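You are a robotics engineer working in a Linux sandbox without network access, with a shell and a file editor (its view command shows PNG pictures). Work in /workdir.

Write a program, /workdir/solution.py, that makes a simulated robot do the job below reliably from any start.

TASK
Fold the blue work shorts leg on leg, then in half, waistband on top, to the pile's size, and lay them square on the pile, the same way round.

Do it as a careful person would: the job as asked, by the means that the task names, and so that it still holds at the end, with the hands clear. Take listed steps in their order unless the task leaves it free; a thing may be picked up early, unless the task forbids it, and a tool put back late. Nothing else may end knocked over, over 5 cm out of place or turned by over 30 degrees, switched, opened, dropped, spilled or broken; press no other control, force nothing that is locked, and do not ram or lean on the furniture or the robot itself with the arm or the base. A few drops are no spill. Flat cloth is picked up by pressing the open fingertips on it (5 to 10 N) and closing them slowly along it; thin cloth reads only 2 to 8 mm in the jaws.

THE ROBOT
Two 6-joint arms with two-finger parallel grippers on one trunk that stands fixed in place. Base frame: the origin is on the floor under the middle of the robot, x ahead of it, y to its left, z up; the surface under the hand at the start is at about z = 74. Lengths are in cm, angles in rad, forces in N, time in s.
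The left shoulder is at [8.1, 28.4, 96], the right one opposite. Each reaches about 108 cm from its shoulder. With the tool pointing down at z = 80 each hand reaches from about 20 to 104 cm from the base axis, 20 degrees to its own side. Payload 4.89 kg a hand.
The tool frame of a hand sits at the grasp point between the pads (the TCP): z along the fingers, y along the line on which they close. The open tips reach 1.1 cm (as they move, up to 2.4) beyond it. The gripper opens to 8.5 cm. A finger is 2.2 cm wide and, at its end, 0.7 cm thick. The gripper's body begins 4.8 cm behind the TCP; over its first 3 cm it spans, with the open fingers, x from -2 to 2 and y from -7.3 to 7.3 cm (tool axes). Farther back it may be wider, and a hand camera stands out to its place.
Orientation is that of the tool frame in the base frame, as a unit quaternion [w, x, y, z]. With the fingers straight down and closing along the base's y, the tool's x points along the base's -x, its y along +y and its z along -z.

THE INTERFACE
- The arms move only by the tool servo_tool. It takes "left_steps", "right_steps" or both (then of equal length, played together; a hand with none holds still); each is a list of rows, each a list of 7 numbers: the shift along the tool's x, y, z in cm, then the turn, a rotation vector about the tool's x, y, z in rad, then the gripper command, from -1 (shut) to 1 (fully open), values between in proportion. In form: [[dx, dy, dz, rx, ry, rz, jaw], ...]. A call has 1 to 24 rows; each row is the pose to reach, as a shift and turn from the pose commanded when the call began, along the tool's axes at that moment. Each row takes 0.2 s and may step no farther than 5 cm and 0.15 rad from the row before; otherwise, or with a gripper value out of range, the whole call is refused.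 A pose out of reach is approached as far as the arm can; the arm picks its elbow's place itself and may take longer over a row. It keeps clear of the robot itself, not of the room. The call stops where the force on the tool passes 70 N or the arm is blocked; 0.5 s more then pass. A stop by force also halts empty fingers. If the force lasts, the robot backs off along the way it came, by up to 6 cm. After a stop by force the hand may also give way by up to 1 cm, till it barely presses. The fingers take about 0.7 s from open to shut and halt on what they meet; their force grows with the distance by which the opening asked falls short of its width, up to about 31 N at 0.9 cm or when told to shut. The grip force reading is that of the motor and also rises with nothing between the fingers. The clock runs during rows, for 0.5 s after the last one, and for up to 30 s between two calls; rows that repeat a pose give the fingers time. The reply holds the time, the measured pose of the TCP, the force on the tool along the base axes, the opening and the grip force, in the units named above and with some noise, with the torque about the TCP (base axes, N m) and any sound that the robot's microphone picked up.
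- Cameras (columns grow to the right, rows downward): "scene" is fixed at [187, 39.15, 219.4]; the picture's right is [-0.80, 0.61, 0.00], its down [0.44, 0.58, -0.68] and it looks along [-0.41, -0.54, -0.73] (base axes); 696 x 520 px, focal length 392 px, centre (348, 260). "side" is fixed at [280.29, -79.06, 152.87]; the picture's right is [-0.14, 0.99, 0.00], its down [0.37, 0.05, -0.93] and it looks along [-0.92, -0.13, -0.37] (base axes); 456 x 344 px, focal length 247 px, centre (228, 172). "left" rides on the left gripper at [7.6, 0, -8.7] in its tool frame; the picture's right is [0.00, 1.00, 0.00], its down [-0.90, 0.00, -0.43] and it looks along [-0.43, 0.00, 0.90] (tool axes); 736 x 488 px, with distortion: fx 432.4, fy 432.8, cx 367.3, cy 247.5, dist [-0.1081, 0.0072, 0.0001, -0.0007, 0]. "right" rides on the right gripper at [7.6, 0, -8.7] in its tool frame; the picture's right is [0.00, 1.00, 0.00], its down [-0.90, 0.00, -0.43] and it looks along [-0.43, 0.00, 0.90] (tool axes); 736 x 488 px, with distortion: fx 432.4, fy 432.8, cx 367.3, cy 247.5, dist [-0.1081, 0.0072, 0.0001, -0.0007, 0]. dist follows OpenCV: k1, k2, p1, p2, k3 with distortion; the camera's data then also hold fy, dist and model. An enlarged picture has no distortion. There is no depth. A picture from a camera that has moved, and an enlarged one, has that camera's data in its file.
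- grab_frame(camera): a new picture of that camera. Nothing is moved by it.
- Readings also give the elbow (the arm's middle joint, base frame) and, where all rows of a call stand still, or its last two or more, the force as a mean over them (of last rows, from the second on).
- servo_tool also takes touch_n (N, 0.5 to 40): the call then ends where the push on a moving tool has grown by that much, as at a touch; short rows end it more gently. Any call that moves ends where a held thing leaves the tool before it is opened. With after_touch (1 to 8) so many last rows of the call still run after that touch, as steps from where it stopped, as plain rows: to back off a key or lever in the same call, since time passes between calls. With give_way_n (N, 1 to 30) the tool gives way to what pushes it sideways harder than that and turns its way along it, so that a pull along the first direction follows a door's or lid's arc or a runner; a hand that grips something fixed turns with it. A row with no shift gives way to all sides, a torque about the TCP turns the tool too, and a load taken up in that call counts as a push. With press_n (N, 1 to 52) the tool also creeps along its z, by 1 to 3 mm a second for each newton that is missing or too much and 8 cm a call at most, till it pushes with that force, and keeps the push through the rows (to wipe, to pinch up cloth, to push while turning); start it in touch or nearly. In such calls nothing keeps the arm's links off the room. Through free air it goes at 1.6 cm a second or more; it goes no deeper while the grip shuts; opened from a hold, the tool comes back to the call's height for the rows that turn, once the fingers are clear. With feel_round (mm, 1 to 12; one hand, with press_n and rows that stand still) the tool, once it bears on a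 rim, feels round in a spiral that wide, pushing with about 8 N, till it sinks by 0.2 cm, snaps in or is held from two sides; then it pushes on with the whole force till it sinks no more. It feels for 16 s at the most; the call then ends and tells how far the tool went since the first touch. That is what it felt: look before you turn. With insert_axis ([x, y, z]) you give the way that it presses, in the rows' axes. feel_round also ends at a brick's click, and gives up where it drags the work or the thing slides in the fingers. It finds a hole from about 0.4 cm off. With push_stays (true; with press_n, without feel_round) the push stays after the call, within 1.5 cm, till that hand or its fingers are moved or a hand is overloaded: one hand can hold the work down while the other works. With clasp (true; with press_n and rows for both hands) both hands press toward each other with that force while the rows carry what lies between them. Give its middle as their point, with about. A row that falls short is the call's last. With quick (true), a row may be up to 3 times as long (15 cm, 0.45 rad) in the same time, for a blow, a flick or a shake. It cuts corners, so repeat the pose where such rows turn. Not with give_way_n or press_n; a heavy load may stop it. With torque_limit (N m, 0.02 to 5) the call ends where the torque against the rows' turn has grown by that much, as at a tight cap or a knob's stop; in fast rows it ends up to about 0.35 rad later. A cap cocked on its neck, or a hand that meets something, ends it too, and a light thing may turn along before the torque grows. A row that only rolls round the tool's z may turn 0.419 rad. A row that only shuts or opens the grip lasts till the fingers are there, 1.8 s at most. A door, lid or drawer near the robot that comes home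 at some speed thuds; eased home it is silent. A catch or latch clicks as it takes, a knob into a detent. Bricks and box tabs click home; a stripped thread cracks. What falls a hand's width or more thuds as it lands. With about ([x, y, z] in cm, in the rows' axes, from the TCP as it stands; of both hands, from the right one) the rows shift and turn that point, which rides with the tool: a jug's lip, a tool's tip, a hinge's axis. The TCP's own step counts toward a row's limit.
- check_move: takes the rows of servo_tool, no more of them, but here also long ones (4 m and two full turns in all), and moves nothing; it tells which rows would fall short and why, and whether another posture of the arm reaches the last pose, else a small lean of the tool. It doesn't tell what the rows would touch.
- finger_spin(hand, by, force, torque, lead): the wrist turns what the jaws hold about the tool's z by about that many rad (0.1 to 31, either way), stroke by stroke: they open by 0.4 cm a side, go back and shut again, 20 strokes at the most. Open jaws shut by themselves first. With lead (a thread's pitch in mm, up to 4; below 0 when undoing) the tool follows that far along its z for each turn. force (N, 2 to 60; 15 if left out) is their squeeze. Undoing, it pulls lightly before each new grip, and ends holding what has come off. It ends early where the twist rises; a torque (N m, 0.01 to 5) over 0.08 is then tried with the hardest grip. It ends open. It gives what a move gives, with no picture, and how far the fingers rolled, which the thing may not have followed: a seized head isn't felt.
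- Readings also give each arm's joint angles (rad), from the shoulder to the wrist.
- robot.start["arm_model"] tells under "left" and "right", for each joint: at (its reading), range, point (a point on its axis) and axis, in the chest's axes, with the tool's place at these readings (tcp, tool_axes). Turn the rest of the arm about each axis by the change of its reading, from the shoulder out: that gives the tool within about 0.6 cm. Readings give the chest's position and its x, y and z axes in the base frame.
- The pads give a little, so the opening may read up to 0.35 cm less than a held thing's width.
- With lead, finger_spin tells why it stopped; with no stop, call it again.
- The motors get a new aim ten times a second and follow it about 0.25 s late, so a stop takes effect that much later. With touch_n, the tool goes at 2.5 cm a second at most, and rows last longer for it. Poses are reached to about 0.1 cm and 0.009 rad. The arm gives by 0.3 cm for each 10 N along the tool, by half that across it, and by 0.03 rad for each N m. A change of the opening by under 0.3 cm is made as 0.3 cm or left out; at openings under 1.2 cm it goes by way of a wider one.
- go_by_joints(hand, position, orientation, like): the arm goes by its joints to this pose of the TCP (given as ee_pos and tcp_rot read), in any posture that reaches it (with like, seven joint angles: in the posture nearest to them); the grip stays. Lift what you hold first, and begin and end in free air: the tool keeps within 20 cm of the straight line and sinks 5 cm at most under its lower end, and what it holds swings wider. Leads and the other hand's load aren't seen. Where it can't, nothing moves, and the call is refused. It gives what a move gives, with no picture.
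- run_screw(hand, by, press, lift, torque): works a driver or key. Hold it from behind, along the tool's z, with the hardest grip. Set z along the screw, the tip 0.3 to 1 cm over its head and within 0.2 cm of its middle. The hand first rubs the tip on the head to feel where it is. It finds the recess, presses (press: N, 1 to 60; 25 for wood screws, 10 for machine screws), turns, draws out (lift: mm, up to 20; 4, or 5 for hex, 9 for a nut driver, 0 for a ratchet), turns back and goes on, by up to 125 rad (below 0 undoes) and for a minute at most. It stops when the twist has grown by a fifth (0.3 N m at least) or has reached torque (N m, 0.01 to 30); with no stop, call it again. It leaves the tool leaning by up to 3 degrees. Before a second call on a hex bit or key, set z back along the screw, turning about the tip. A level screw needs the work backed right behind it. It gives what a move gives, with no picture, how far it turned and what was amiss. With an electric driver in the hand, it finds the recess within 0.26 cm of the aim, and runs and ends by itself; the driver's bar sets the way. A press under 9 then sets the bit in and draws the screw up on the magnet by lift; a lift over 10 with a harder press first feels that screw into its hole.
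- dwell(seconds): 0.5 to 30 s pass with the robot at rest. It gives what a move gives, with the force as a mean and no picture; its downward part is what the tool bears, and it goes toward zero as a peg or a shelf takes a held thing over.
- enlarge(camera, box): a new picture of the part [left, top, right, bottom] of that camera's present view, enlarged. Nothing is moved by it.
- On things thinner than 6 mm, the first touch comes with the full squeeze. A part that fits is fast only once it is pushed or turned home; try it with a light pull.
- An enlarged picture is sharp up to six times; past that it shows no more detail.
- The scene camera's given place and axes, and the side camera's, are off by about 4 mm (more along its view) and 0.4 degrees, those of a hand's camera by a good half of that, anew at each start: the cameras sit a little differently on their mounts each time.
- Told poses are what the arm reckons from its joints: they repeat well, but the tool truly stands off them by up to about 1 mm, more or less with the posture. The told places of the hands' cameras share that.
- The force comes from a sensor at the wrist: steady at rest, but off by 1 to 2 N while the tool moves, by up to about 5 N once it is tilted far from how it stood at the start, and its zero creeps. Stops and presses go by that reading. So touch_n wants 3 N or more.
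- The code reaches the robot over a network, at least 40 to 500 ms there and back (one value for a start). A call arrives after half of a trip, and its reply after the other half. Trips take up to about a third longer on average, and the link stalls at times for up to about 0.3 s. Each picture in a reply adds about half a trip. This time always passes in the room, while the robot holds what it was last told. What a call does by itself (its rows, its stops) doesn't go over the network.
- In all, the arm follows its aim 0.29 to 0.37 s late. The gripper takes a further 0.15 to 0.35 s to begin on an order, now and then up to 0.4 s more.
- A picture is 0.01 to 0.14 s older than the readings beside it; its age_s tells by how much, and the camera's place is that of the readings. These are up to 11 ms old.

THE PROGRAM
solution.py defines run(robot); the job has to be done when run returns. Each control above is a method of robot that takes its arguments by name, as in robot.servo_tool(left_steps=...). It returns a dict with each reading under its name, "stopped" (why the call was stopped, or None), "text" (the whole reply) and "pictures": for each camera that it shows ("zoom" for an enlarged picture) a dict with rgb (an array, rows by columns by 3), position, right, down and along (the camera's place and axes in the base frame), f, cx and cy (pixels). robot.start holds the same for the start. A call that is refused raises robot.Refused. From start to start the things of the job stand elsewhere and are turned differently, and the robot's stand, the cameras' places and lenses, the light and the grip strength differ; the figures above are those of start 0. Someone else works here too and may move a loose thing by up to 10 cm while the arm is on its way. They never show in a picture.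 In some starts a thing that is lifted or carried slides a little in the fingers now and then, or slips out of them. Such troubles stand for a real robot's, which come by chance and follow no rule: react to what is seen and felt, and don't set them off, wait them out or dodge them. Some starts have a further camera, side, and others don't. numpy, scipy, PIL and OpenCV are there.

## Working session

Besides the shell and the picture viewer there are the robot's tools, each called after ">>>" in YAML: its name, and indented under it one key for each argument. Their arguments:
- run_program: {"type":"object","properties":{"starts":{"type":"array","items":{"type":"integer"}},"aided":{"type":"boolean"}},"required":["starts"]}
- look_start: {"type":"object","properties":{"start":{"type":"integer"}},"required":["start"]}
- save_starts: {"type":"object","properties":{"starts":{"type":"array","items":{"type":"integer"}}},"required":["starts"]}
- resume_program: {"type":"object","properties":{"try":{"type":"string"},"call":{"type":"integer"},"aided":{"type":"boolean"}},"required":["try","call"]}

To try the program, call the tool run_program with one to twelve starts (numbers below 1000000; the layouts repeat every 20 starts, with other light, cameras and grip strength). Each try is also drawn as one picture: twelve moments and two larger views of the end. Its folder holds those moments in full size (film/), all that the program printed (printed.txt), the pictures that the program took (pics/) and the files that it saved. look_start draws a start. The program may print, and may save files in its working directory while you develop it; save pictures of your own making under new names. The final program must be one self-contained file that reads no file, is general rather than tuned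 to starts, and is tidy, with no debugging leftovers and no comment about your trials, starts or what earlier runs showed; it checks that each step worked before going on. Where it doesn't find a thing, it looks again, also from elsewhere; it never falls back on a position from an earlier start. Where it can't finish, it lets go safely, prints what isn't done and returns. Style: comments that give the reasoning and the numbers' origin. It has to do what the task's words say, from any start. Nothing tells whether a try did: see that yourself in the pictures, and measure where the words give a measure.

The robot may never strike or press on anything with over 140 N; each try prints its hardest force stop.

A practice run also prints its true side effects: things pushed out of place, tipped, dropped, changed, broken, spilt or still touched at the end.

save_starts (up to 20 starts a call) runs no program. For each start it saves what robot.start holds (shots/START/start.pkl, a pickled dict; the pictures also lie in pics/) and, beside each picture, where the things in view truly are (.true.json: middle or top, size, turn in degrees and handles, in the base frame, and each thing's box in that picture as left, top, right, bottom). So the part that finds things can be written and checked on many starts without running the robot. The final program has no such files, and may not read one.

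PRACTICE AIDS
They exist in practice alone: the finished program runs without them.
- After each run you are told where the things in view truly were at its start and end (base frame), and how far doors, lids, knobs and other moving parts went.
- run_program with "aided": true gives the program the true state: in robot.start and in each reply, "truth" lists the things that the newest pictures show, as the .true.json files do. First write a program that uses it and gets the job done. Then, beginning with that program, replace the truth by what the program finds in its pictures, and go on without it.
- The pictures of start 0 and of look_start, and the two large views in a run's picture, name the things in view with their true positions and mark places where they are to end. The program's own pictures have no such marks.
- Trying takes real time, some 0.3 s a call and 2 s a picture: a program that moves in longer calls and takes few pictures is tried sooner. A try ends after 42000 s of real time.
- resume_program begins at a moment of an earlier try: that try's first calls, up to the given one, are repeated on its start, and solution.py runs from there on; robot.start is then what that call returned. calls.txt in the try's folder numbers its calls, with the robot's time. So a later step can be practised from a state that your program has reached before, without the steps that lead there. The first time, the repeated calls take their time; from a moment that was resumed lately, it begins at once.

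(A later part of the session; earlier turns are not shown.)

View /workdir/dev/a.png

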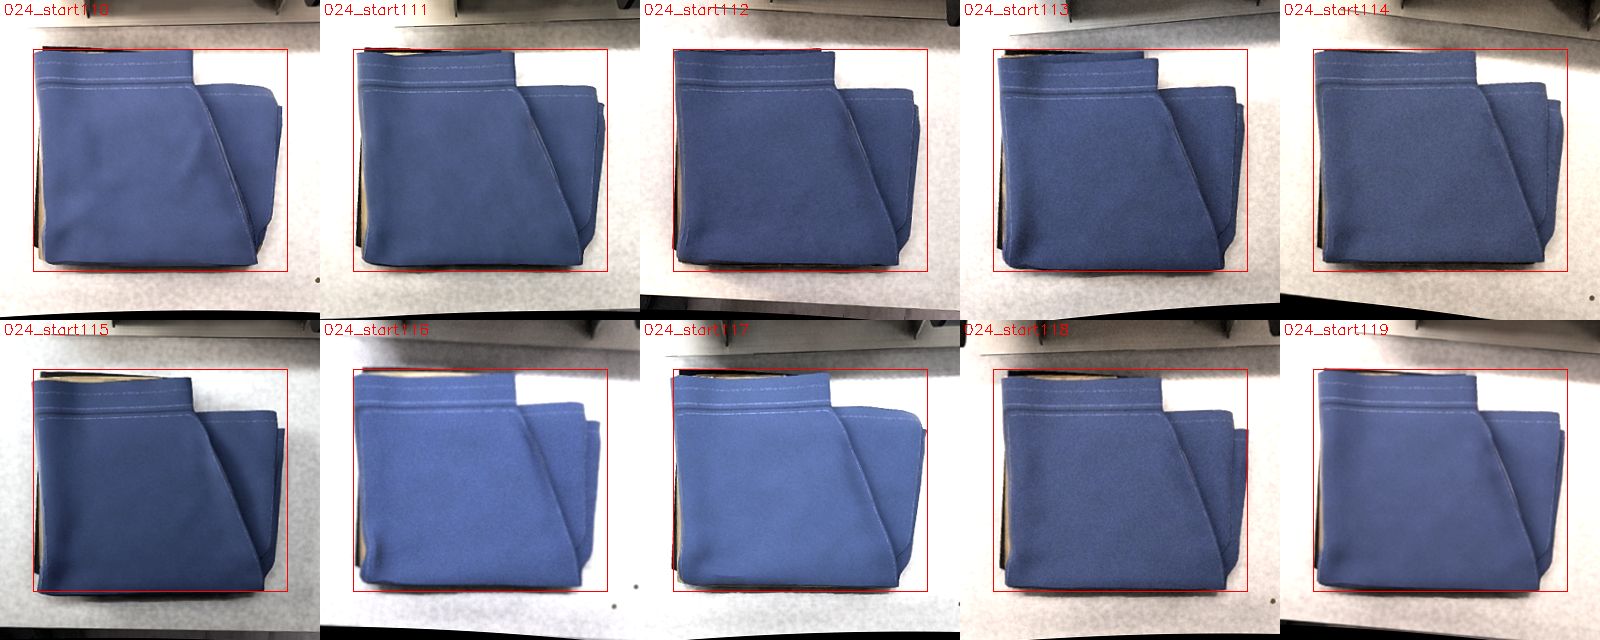

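View /workdir/runs/024_start113/film.png

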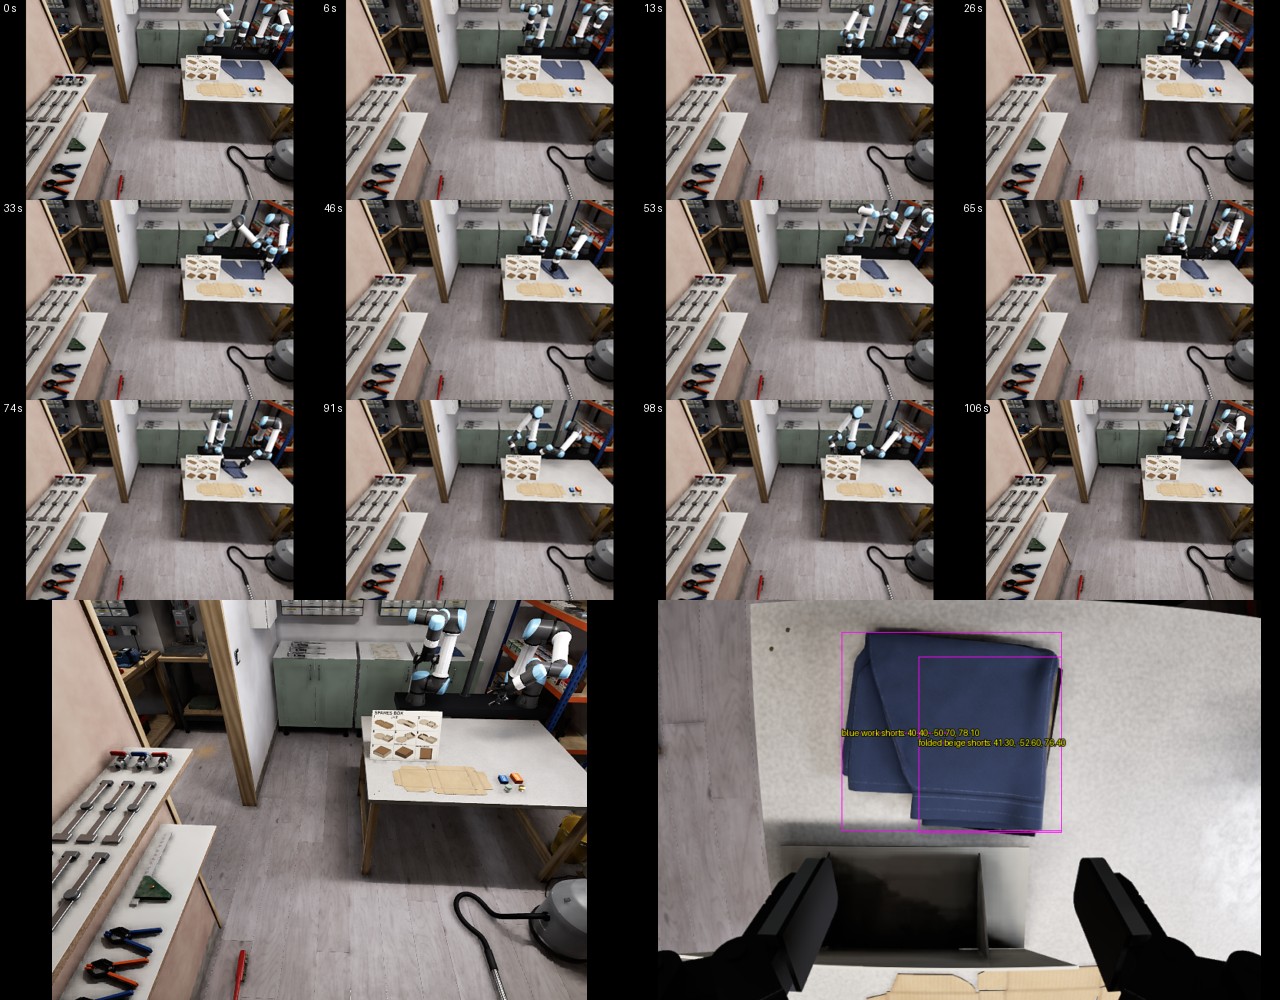

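>>> run_program:
  starts: [120,121,122,123,124,125,126,127,128,129]

```text
start 120: the program ran to its end; ended at 110 s after 55 calls; force stops 0; side effects: none; picture: runs/025_start120/film.png
truly, at the start (base frame, cm): blue work shorts middle [54.1, 15.9, 74.3], its own corners (two of the hem, then the upper outer ends) [[30.6, 47.8, 74.6], [30.1, -15.6, 74.6], [78.1, -4.1, 74.7], [78.3, 35.2, 75.1]], the middle of its top edge [78.3, 15.7, 74.2], 100% lying open; spares box right front ear middle [89.9, -11.1, 74.1], turned to -0.0 degrees (shut 90.0, open 0.0); folded beige shorts middle [46.8, -44.9, 76.4], turned -91.0 degrees; folded black shorts middle [45.9, -44.9, 74.8], turned -94.0 degrees; spares box right side middle [89.9, -22.8, 74.1], turned to 0.0 degrees (shut 90.0, open 0.0)
truly, at the end (base frame, cm): blue work shorts middle [46.0, -43.4, 78.1], its own corners (two of the hem, then the upper outer ends) [[53.4, -60.8, 76.8], [55.5, -60.3, 77.0], [60.5, -47.9, 77.5], [60.0, -49.2, 79.0]], the middle of its top edge [60.3, -30.0, 79.3], 31% lying open; folded beige shorts middle [46.8, -44.9, 76.4], turned -91.0 degrees; spares box leaflet middle [73.9, -50.0, 87.3], turned 90.0 degrees
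truly, parts that move: spares box right front ear turns from 90 (shut) to 0 (open) degrees: -0 at the start, -0 to -0 on the way, -0 at the end; spares box right side turns from 90 (shut) to 0 (open) degrees: 0 at the start, 0 to 0 on the way, 0 at the end; spares box right back ear turns from 90 (shut) to 0 (open) degrees: 0 at the start, 0 to 0 on the way, 0 at the end; spares box inner wall turns from 90 (shut) to 0 (open) degrees: 0 at the start, 0 to 0 on the way, 0 at the end; spares box wall top turns from 90 (shut) to 0 (open) degrees: -0 at the start, -0 to -0 on the way, -0 at the end; spares box front wall turns from 90 (shut) to 0 (open) degrees: -0 at the start, -0 to -0 on the way, -0 at the end; spares box left front ear turns from 90 (shut) to 0 (open) degrees: -0 at the start, -0 to -0 on the way, -0 at the end; spares box back wall turns from 90 (shut) to 0 (open) degrees: -0 at the start, -0 to -0 on the way, -0 at the end
Done: the shorts lie folded on the pile (edges, cm outward: near -0.1, far +0.3, left +0.1, right +0.7).

start 121: the program ran to its end; ended at 110 s after 55 calls; force stops 0; side effects: none; picture: runs/025_start121/film.png
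truly, at the start (base frame, cm): blue work shorts middle [48.8, 0.0, 74.3], its own corners (two of the hem, then the upper outer ends) [[25.0, 31.7, 74.7], [25.0, -31.7, 74.7], [73.0, -19.8, 74.7], [72.9, 19.5, 75.1]], the middle of its top edge [73.0, 0.0, 74.2], 100% lying open; spares box leaflet middle [69.0, -60.0, 87.3], turned 90.0 degrees; spares box right side middle [84.9, -32.8, 74.1], turned to 0.0 degrees (shut 90.0, open 0.0); folded beige shorts middle [38.6, -53.0, 76.4], turned -89.0 degrees; folded black shorts middle [37.9, -53.2, 74.8], turned -91.0 degrees; spares box right front ear middle [85.0, -21.1, 74.1], turned to -0.0 degrees (shut 90.0, open 0.0); spares box right back ear middle [85.0, -44.3, 74.1], turned to 0.0 degrees (shut 90.0, open 0.0); spares box right lid wing middle [86.0, -55.7, 74.1], turned to 0.0 degrees (shut 90.0, open 0.0); spares box middle [96.0, -32.8, 74.1], turned -180.0 degrees
truly, at the end (base frame, cm): blue work shorts middle [37.6, -50.9, 78.1], its own corners (two of the hem, then the upper outer ends) [[45.8, -68.0, 76.9], [48.3, -66.8, 77.2], [52.4, -55.1, 77.5], [51.9, -56.4, 78.9]], the middle of its top edge [51.4, -37.1, 79.1], 31% lying open; folded beige shorts middle [38.6, -53.0, 76.4], turned -89.0 degrees
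truly, parts that move: spares box right side turns from 90 (shut) to 0 (open) degrees: 0 at the start, 0 to 0 on the way, 0 at the end; spares box right front ear turns from 90 (shut) to 0 (open) degrees: -0 at the start, -0 to -0 on the way, -0 at the end; spares box right back ear turns from 90 (shut) to 0 (open) degrees: 0 at the start, 0 to 0 on the way, 0 at the end; spares box right lid wing turns from 90 (shut) to 0 (open) degrees: 0 at the start, 0 to 0 on the way, 0 at the end; spares box front wall turns from 90 (shut) to 0 (open) degrees: -0 at the start, -0 to -0 on the way, -0 at the end; spares box wall top turns from 90 (shut) to 0 (open) degrees: -0 at the start, -0 to -0 on the way, -0 at the end; spares box inner wall turns from 90 (shut) to 0 (open) degrees: 0 at the start, 0 to 0 on the way, 0 at the end; spares box back wall turns from 90 (shut) to 0 (open) degrees: -0 at the start, -0 to -0 on the way, -0 at the end
Done: the shorts lie folded on the pile (edges, cm outward: near +0.0, far -0.0, left +0.2, right -0.2).

start 122: the program ran to its end; ended at 120 s after 56 calls; force stops 0; side effects: none; picture: runs/025_start122/film.png
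truly, at the start (base frame, cm): blue work shorts middle [48.8, 0.0, 74.3], its own corners (two of the hem, then the upper outer ends) [[25.0, 31.7, 74.7], [25.0, -31.7, 74.7], [73.0, -19.8, 74.7], [72.9, 19.5, 75.1]], the middle of its top edge [73.0, 0.0, 74.2], 100% lying open; spares box right front ear middle [84.9, -21.1, 74.1], turned to -0.0 degrees (shut 90.0, open 0.0); spares box right side middle [84.9, -32.8, 74.1], turned to 0.0 degrees (shut 90.0, open 0.0); spares box front wall middle [96.0, -21.3, 74.1], turned to -0.0 degrees (shut 90.0, open 0.0); spares box wall top middle [96.0, -18.5, 74.1], turned to -0.0 degrees (shut 90.0, open 0.0); spares box inner wall middle [96.0, -15.8, 74.1], turned to 0.0 degrees (shut 90.0, open 0.0); spares box right back ear middle [85.0, -44.4, 74.1], turned to 0.0 degrees (shut 90.0, open 0.0); spares box middle [96.0, -32.8, 74.1], turned 180.0 degrees; blue packet middle [96.0, -5.5, 75.1], turned 176.0 degrees; spares box leaflet middle [68.9, -60.0, 87.3], turned 90.0 degrees; orange packet middle [94.5, 2.5, 75.2], turned -176.0 degrees; spares box back wall middle [96.0, -44.4, 74.1], turned to -0.0 degrees (shut 90.0, open 0.0); spares box left front ear middle [107.1, -21.1, 74.1], turned to -0.0 degrees (shut 90.0, open 0.0); spares box right lid wing middle [85.9, -55.8, 74.1], turned to 0.0 degrees (shut 90.0, open 0.0); paint pot middle [105.0, -6.5, 75.8], turned 90.0 degrees
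truly, at the end (base frame, cm): blue work shorts middle [41.4, -50.2, 78.1], its own corners (two of the hem, then the upper outer ends) [[49.0, -67.6, 76.2], [51.7, -66.3, 77.0], [56.0, -54.4, 77.4], [55.2, -56.5, 78.7]], the middle of its top edge [55.5, -37.0, 79.3], 31% lying open; folded beige shorts middle [42.0, -51.9, 76.4], turned -90.0 degrees; spares box right front ear middle [84.9, -21.1, 74.1], turned to -0.0 degrees (shut 90.0, open 0.0)
truly, parts that move: spares box right front ear turns from 90 (shut) to 0 (open) degrees: -0 at the start, -0 to -0 on the way, -0 at the end; spares box right side turns from 90 (shut) to 0 (open) degrees: 0 at the start, 0 to 0 on the way, 0 at the end; spares box front wall turns from 90 (shut) to 0 (open) degrees: -0 at the start, -0 to -0 on the way, -0 at the end; spares box wall top turns from 90 (shut) to 0 (open) degrees: -0 at the start, -0 to -0 on the way, -0 at the end; spares box inner wall turns from 90 (shut) to 0 (open) degrees: 0 at the start, 0 to 0 on the way, 0 at the end; spares box right back ear turns from 90 (shut) to 0 (open) degrees: 0 at the start, 0 to 0 on the way, 0 at the end; spares box back wall turns from 90 (shut) to 0 (open) degrees: -0 at the start, -0 to -0 on the way, -0 at the end; spares box left front ear turns from 90 (shut) to 0 (open) degrees: -0 at the start, -0 to -0 on the way, -0 at the end
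Done: the shorts lie folded on the pile (edges, cm outward: near -0.2, far +0.5, left -0.1, right +0.4).

start 123: the program ran to its end; ended at 104 s after 55 calls; force stops 0; side effects: none; picture: runs/025_start123/film.png
truly, at the start (base frame, cm): blue work shorts middle [53.8, 5.0, 74.3], its own corners (two of the hem, then the upper outer ends) [[30.0, 36.7, 74.7], [30.0, -26.7, 74.7], [78.0, -14.8, 74.7], [77.9, 24.5, 75.1]], the middle of its top edge [78.0, 5.0, 74.2], 100% lying open; folded beige shorts middle [46.4, -49.1, 76.4], turned -81.0 degrees; folded black shorts middle [45.8, -48.8, 74.8], turned -84.0 degrees; spares box right front ear middle [89.9, -16.1, 74.1], turned to -0.0 degrees (shut 90.0, open 0.0)
truly, at the end (base frame, cm): blue work shorts middle [44.7, -47.2, 78.1], its own corners (two of the hem, then the upper outer ends) [[54.9, -63.6, 77.1], [57.3, -61.8, 77.1], [60.0, -48.9, 77.4], [59.8, -51.0, 78.7]], the middle of its top edge [56.4, -31.8, 79.4], 32% lying open; folded beige shorts middle [46.4, -49.1, 76.4], turned -81.0 degrees
truly, parts that move: spares box right front ear turns from 90 (shut) to 0 (open) degrees: -0 at the start, -0 to -0 on the way, -0 at the end; spares box right side turns from 90 (shut) to 0 (open) degrees: 0 at the start, 0 to 0 on the way, 0 at the end; spares box right back ear turns from 90 (shut) to 0 (open) degrees: 0 at the start, 0 to 0 on the way, 0 at the end; spares box front wall turns from 90 (shut) to 0 (open) degrees: -0 at the start, -0 to -0 on the way, -0 at the end; spares box wall top turns from 90 (shut) to 0 (open) degrees: -0 at the start, -0 to -0 on the way, -0 at the end; spares box inner wall turns from 90 (shut) to 0 (open) degrees: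 0 at the start, 0 to 0 on the way, 0 at the end; spares box back wall turns from 90 (shut) to 0 (open) degrees: -0 at the start, -0 to -0 on the way, -0 at the end; spares box right lid wing turns from 90 (shut) to 0 (open) degrees: 0 at the start, 0 to 0 on the way, 0 at the end
Done: the shorts lie folded on the pile (edges, cm outward: near +0.5, far -0.1, left +0.7, right +0.3).

start 124: the program ran to its end; ended at 106 s after 55 calls; force stops 0; side effects: none; picture: runs/025_start124/film.png
truly, at the start (base frame, cm): blue work shorts middle [53.8, 5.0, 74.3], its own corners (two of the hem, then the upper outer ends) [[30.0, 36.7, 74.7], [30.0, -26.7, 74.7], [78.0, -14.8, 74.7], [77.9, 24.5, 75.1]], the middle of its top edge [78.0, 5.0, 74.2], 100% lying open; spares box right front ear middle [90.0, -16.1, 74.1], turned to -0.0 degrees (shut 90.0, open 0.0); spares box right side middle [89.9, -27.8, 74.1], turned to 0.0 degrees (shut 90.0, open 0.0); spares box right back ear middle [90.0, -39.3, 74.1], turned to 0.0 degrees (shut 90.0, open 0.0); spares box wall top middle [101.0, -13.5, 74.1], turned to -0.0 degrees (shut 90.0, open 0.0); spares box front wall middle [101.0, -16.2, 74.1], turned to -0.0 degrees (shut 90.0, open 0.0); spares box inner wall middle [101.0, -10.8, 74.1], turned to 0.0 degrees (shut 90.0, open 0.0); spares box leaflet middle [74.0, -55.0, 87.3], turned 90.0 degrees; blue packet middle [101.0, -0.5, 75.1], turned 176.0 degrees; spares box middle [101.0, -27.8, 74.1], turned -180.0 degrees; wall plug box middle [19.1, 64.7, 98.3], turned 2.0 degrees
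truly, at the end (base frame, cm): blue work shorts middle [44.7, -49.1, 78.1], its own corners (two of the hem, then the upper outer ends) [[52.0, -66.3, 77.2], [54.5, -65.8, 77.8], [59.3, -54.2, 77.6], [58.4, -55.8, 78.9]], the middle of its top edge [59.4, -36.5, 79.2], 31% lying open; folded beige shorts middle [46.1, -50.8, 76.4], turned -92.0 degrees
truly, parts that move: spares box right front ear turns from 90 (shut) to 0 (open) degrees: -0 at the start, -0 to -0 on the way, -0 at the end; spares box right side turns from 90 (shut) to 0 (open) degrees: 0 at the start, 0 to 0 on the way, 0 at the end; spares box right back ear turns from 90 (shut) to 0 (open) degrees: 0 at the start, 0 to 0 on the way, 0 at the end; spares box wall top turns from 90 (shut) to 0 (open) degrees: -0 at the start, -0 to -0 on the way, -0 at the end; spares box front wall turns from 90 (shut) to 0 (open) degrees: -0 at the start, -0 to -0 on the way, -0 at the end; spares box inner wall turns from 90 (shut) to 0 (open) degrees: 0 at the start, 0 to 0 on the way, 0 at the end; spares box back wall turns from 90 (shut) to 0 (open) degrees: -0 at the start, -0 to -0 on the way, -0 at the end; spares box right lid wing turns from 90 (shut) to 0 (open) degrees: 0 at the start, 0 to 0 on the way, 0 at the end
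Done: the shorts lie folded on the pile (edges, cm outward: near +0.8, far -0.0, left -0.2, right +0.1).

start 125: the program ran to its end; ended at 124 s after 55 calls; force stops 0; side effects: none; picture: runs/025_start125/film.png
truly, at the start (base frame, cm): blue work shorts middle [61.5, 3.9, 74.3], its own corners (two of the hem, then the upper outer ends) [[37.8, 35.7, 74.7], [37.7, -27.8, 74.6], [85.6, -16.0, 74.7], [85.6, 23.3, 75.1]], the middle of its top edge [85.7, 3.9, 74.2], 100% lying open
truly, at the end (base frame, cm): blue work shorts middle [49.4, -55.7, 78.1], its own corners (two of the hem, then the upper outer ends) [[59.3, -72.2, 76.9], [61.2, -70.4, 77.1], [64.2, -58.9, 77.4], [64.0, -60.3, 78.9]], the middle of its top edge [61.9, -41.0, 79.2], 31% lying open; folded beige shorts middle [50.8, -57.6, 76.4], turned -85.0 degrees
truly, parts that move: spares box right front ear turns from 90 (shut) to 0 (open) degrees: -0 at the start, -0 to -0 on the way, -0 at the end; spares box right side turns from 90 (shut) to 0 (open) degrees: 0 at the start, 0 to 0 on the way, 0 at the end; spares box inner wall turns from 90 (shut) to 0 (open) degrees: 0 at the start, 0 to 0 on the way, 0 at the end; spares box wall top turns from 90 (shut) to 0 (open) degrees: -0 at the start, -0 to -0 on the way, -0 at the end; spares box front wall turns from 90 (shut) to 0 (open) degrees: -0 at the start, -0 to -0 on the way, -0 at the end; spares box right back ear turns from 90 (shut) to 0 (open) degrees: 0 at the start, 0 to 0 on the way, 0 at the end; spares box back wall turns from 90 (shut) to 0 (open) degrees: -0 at the start, -0 to -0 on the way, -0 at the end; spares box left front ear turns from 90 (shut) to 0 (open) degrees: -0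 at the start, -0 to -0 on the way, -0 at the end
Done: the shorts lie folded on the pile (edges, cm outward: near +0.5, far -0.3, left +0.4, right +0.2).

start 126: the program ran to its end; ended at 106 s after 55 calls; force stops 0; side effects: none; picture: runs/025_start126/film.png
truly, at the start (base frame, cm): blue work shorts middle [51.8, 16.7, 74.3], its own corners (two of the hem, then the upper outer ends) [[26.0, 46.8, 74.6], [30.1, -16.5, 74.6], [77.2, -1.5, 74.7], [74.6, 37.7, 75.1]], the middle of its top edge [75.9, 18.3, 74.2], 100% lying open; folded beige shorts middle [40.5, -46.1, 76.4], turned -83.0 degrees; folded black shorts middle [39.8, -45.9, 74.8], turned -86.0 degrees; spares box right front ear middle [84.9, -11.1, 74.1], turned to -0.0 degrees (shut 90.0, open 0.0); spares box right side middle [84.9, -22.8, 74.1], turned to 0.0 degrees (shut 90.0, open 0.0); spares box leaflet middle [68.9, -50.0, 87.3], turned 90.0 degrees; spares box right back ear middle [85.0, -34.4, 74.1], turned to 0.0 degrees (shut 90.0, open 0.0)
truly, at the end (base frame, cm): blue work shorts middle [39.6, -44.3, 78.1], its own corners (two of the hem, then the upper outer ends) [[49.0, -60.4, 76.7], [51.6, -59.4, 77.0], [54.5, -47.1, 77.4], [54.3, -48.6, 78.7]], the middle of its top edge [51.9, -29.4, 79.0], 31% lying open; folded beige shorts middle [40.5, -46.1, 76.4], turned -83.0 degrees
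truly, parts that move: spares box right front ear turns from 90 (shut) to 0 (open) degrees: -0 at the start, -0 to -0 on the way, -0 at the end; spares box right side turns from 90 (shut) to 0 (open) degrees: 0 at the start, 0 to 0 on the way, 0 at the end; spares box right back ear turns from 90 (shut) to 0 (open) degrees: 0 at the start, 0 to 0 on the way, 0 at the end; spares box inner wall turns from 90 (shut) to 0 (open) degrees: 0 at the start, 0 to 0 on the way, 0 at the end; spares box wall top turns from 90 (shut) to 0 (open) degrees: -0 at the start, -0 to -0 on the way, -0 at the end; spares box front wall turns from 90 (shut) to 0 (open) degrees: -0 at the start, -0 to -0 on the way, -0 at the end; spares box left front ear turns from 90 (shut) to 0 (open) degrees: -0 at the start, -0 to -0 on the way, -0 at the end; spares box back wall turns from 90 (shut) to 0 (open) degrees: -0 at the start, -0 to -0 on the way, -0 at the end
Done: the shorts lie folded on the pile (edges, cm outward: near -0.2, far +0.2, left +0.3, right -0.1).

start 127: the program ran to its end; ended at 112 s after 56 calls; force stops 0; side effects: none; picture: runs/025_start127/film.png
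truly, at the start (base frame, cm): blue work shorts middle [53.8, 5.0, 74.3], its own corners (two of the hem, then the upper outer ends) [[30.0, 36.7, 74.7], [30.0, -26.7, 74.7], [78.0, -14.8, 74.7], [77.9, 24.5, 75.1]], the middle of its top edge [78.0, 5.0, 74.2], 100% lying open; folded beige shorts middle [46.8, -45.7, 76.4], turned -91.0 degrees; folded black shorts middle [46.0, -45.8, 74.8], turned -93.0 degrees
truly, at the end (base frame, cm): blue work shorts middle [45.9, -43.9, 78.1], its own corners (two of the hem, then the upper outer ends) [[53.2, -61.2, 76.9], [55.8, -59.9, 76.7], [60.7, -48.4, 77.3], [59.7, -50.0, 78.8]], the middle of its top edge [59.7, -30.7, 79.7], 32% lying open; folded beige shorts middle [46.8, -45.7, 76.4], turned -91.0 degrees
truly, parts that move: spares box right back ear turns from 90 (shut) to 0 (open) degrees: 0 at the start, 0 to 0 on the way, 0 at the end; spares box right front ear turns from 90 (shut) to 0 (open) degrees: -0 at the start, -0 to -0 on the way, -0 at the end; spares box right side turns from 90 (shut) to 0 (open) degrees: 0 at the start, 0 to 0 on the way, 0 at the end; spares box front wall turns from 90 (shut) to 0 (open) degrees: -0 at the start, -0 to -0 on the way, -0 at the end; spares box wall top turns from 90 (shut) to 0 (open) degrees: -0 at the start, -0 to -0 on the way, -0 at the end; spares box inner wall turns from 90 (shut) to 0 (open) degrees: 0 at the start, 0 to 0 on the way, 0 at the end; spares box back wall turns from 90 (shut) to 0 (open) degrees: -0 at the start, -0 to -0 on the way, -0 at the end; spares box right lid wing turns from 90 (shut) to 0 (open) degrees: 0 at the start, 0 to 0 on the way, 0 at the end
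Done: the shorts lie folded on the pile (edges, cm outward: near +0.2, far +0.3, left +0.4, right +0.5).

start 128: the program ran to its end; ended at 120 s after 55 calls; force stops 0; side effects: none; picture: runs/025_start128/film.png
truly, at the start (base frame, cm): blue work shorts middle [48.8, 0.0, 74.3], its own corners (two of the hem, then the upper outer ends) [[25.0, 31.7, 74.7], [25.0, -31.7, 74.7], [73.0, -19.8, 74.7], [72.9, 19.5, 75.1]], the middle of its top edge [73.0, 0.0, 74.2], 100% lying open; folded beige shorts middle [41.3, -53.7, 76.4], turned -88.0 degrees; folded black shorts middle [40.5, -53.9, 74.8], turned -91.0 degrees; spares box leaflet middle [68.9, -60.0, 87.3], turned 90.0 degrees; spares box right side middle [84.9, -32.8, 74.1], turned to 0.0 degrees (shut 90.0, open 0.0); spares box right front ear middle [84.9, -21.1, 74.1], turned to -0.0 degrees (shut 90.0, open 0.0)
truly, at the end (base frame, cm): blue work shorts middle [40.7, -51.8, 78.1], its own corners (two of the hem, then the upper outer ends) [[48.8, -68.7, 76.3], [51.4, -67.2, 76.5], [55.6, -55.8, 77.3], [54.8, -57.9, 78.4]], the middle of its top edge [54.4, -38.4, 79.1], 31% lying open; folded beige shorts middle [41.3, -53.7, 76.4], turned -88.0 degrees; spares box right front ear middle [84.9, -21.1, 74.1], turned to -0.0 degrees (shut 90.0, open 0.0)
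truly, parts that move: spares box right side turns from 90 (shut) to 0 (open) degrees: 0 at the start, 0 to 0 on the way, 0 at the end; spares box right front ear turns from 90 (shut) to 0 (open) degrees: -0 at the start, -0 to -0 on the way, -0 at the end; spares box right back ear turns from 90 (shut) to 0 (open) degrees: 0 at the start, 0 to 0 on the way, 0 at the end; spares box front wall turns from 90 (shut) to 0 (open) degrees: -0 at the start, -0 to -0 on the way, -0 at the end; spares box wall top turns from 90 (shut) to 0 (open) degrees: -0 at the start, -0 to -0 on the way, -0 at the end; spares box inner wall turns from 90 (shut) to 0 (open) degrees: 0 at the start, 0 to 0 on the way, 0 at the end; spares box back wall turns from 90 (shut) to 0 (open) degrees: -0 at the start, -0 to -0 on the way, -0 at the end; spares box right lid wing turns from 90 (shut) to 0 (open) degrees: 0 at the start, 0 to 0 on the way, 0 at the end
Done: the shorts lie folded on the pile (edges, cm outward: near -0.3, far +0.6, left +0.1, right -0.0).

start 129: the program ran to its end; ended at 125 s after 56 calls; force stops 0; side effects: none; picture: runs/025_start129/film.png
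truly, at the start (base frame, cm): blue work shorts middle [49.2, 5.9, 74.3], its own corners (two of the hem, then the upper outer ends) [[22.8, 35.5, 74.6], [28.2, -27.7, 74.6], [75.0, -11.8, 74.7], [71.6, 27.3, 75.0]], the middle of its top edge [73.3, 8.0, 74.2], 100% lying open; folded beige shorts middle [41.8, -53.8, 76.4], turned -92.0 degrees; folded black shorts middle [41.0, -53.6, 74.8], turned -95.0 degrees; spares box leaflet middle [68.9, -60.0, 87.3], turned 90.0 degrees
truly, at the end (base frame, cm): blue work shorts middle [41.3, -52.1, 78.1], its own corners (two of the hem, then the upper outer ends) [[47.4, -69.4, 76.4], [50.7, -68.1, 76.7], [55.7, -57.4, 77.3], [55.0, -59.1, 78.6]], the middle of its top edge [55.9, -39.8, 79.7], 31% lying open; folded beige shorts middle [41.8, -53.8, 76.4], turned -92.0 degrees; spares box right front ear middle [84.9, -21.1, 74.1], turned to -0.0 degrees (shut 90.0, open 0.0); spares box leaflet middle [68.9, -60.0, 87.3], turned 90.0 degrees
truly, parts that move: spares box right back ear turns from 90 (shut) to 0 (open) degrees: 0 at the start, 0 to 0 on the way, 0 at the end; spares box right front ear turns from 90 (shut) to 0 (open) degrees: -0 at the start, -0 to -0 on the way, -0 at the end; spares box right side turns from 90 (shut) to 0 (open) degrees: 0 at the start, 0 to 0 on the way, 0 at the end; spares box inner wall turns from 90 (shut) to 0 (open) degrees: 0 at the start, 0 to 0 on the way, 0 at the end; spares box wall top turns from 90 (shut) to 0 (open) degrees: -0 at the start, -0 to -0 on the way, -0 at the end; spares box front wall turns from 90 (shut) to 0 (open) degrees: -0 at the start, -0 to -0 on the way, -0 at the end; spares box left front ear turns from 90 (shut) to 0 (open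) degrees: -0 at the start, -0 to -0 on the way, -0 at the end; spares box back wall turns from 90 (shut) to 0 (open) degrees: -0 at the start, -0 to -0 on the way, -0 at the end
Done: the shorts lie folded on the pile (edges, cm outward: near -0.2, far +0.5, left -0.2, right +0.3).
```

```bash
cd /workdir; python3 dev/fin.py 025; grep -il "slip\|left the tool\|leaves the tool" runs/02[45]*/calls.txt; head -70 runs/025_start129/calls.txt | cut -c1-200
```

```text
025_start120 out near -0.7 far 0.3 left -0.0 right -0.3 size 27.3 x 31.3
025_start121 out near -0.0 far -0.5 left -0.0 right -1.2 size 27.3 x 30.5
025_start122 out near -0.7 far 0.1 left -0.7 right -0.2 size 27.2 x 30.8
025_start123 out near 0.7 far -0.7 left 0.4 right -0.4 size 27.8 x 31.7
025_start124 out near 0.9 far -0.6 left -0.5 right -0.6 size 28.1 x 30.6
025_start125 out near 0.2 far -0.6 left -0.2 right -0.3 size 27.4 x 31.2
025_start126 out near -0.5 far 0.1 left -0.4 right -0.6 size 27.4 x 30.7
025_start127 out near 0.1 far -0.5 left -0.0 right -0.5 size 27.4 x 31.1
025_start128 out near -0.7 far 0.3 left -0.7 right -0.7 size 27.3 x 30.3
025_start129 out near -0.4 far 0.2 left -0.2 right -0.7 size 27.6 x 30.8
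1 0.3 s grab_frame
2 2.9 s servo_tool
3 3.2 s grab_frame
4 3.7 s grab_frame
5 7.5 s servo_tool
6 7.8 s grab_frame
7 9.7 s servo_tool
8 9.9 s grab_frame
9 12.3 s servo_tool
10 12.6 s grab_frame
11 15.8 s servo_tool
12 21.6 s servo_tool
13 24.4 s servo_tool
14 28.9 s servo_tool
15 30.4 s servo_tool
16 30.7 s grab_frame
17 31.1 s grab_frame
18 37.3 s servo_tool
19 38.5 s servo_tool
20 38.8 s grab_frame
21 39.3 s grab_frame
22 41.1 s servo_tool
23 43.0 s servo_tool
24 43.4 s grab_frame
25 43.9 s grab_frame
26 46.9 s servo_tool
27 52.7 s servo_tool
28 55.4 s servo_tool
29 60.5 s servo_tool
30 60.8 s grab_frame
31 65.0 s servo_tool
32 65.3 s grab_frame
33 67.1 s servo_tool
34 67.4 s grab_frame
35 69.6 s servo_tool
36 69.9 s grab_frame
37 75.4 s servo_tool
38 75.7 s grab_frame
39 76.2 s grab_frame
40 79.7 s servo_tool
41 81.7 s servo_tool
42 83.6 s servo_tool
43 88.0 s servo_tool
44 91.2 s servo_tool
45 96.1 s servo_tool
46 96.5 s grab_frame
47 96.9 s grab_frame
48 100.2 s servo_tool
49 105.4 s servo_tool
50 108.7 s servo_tool
51 111.7 s servo_tool
52 114.7 s servo_tool
53 116.5 s servo_tool
54 119.8 s servo_tool
55 124.0 s servo_tool
56 124.4 s grab_frame
```

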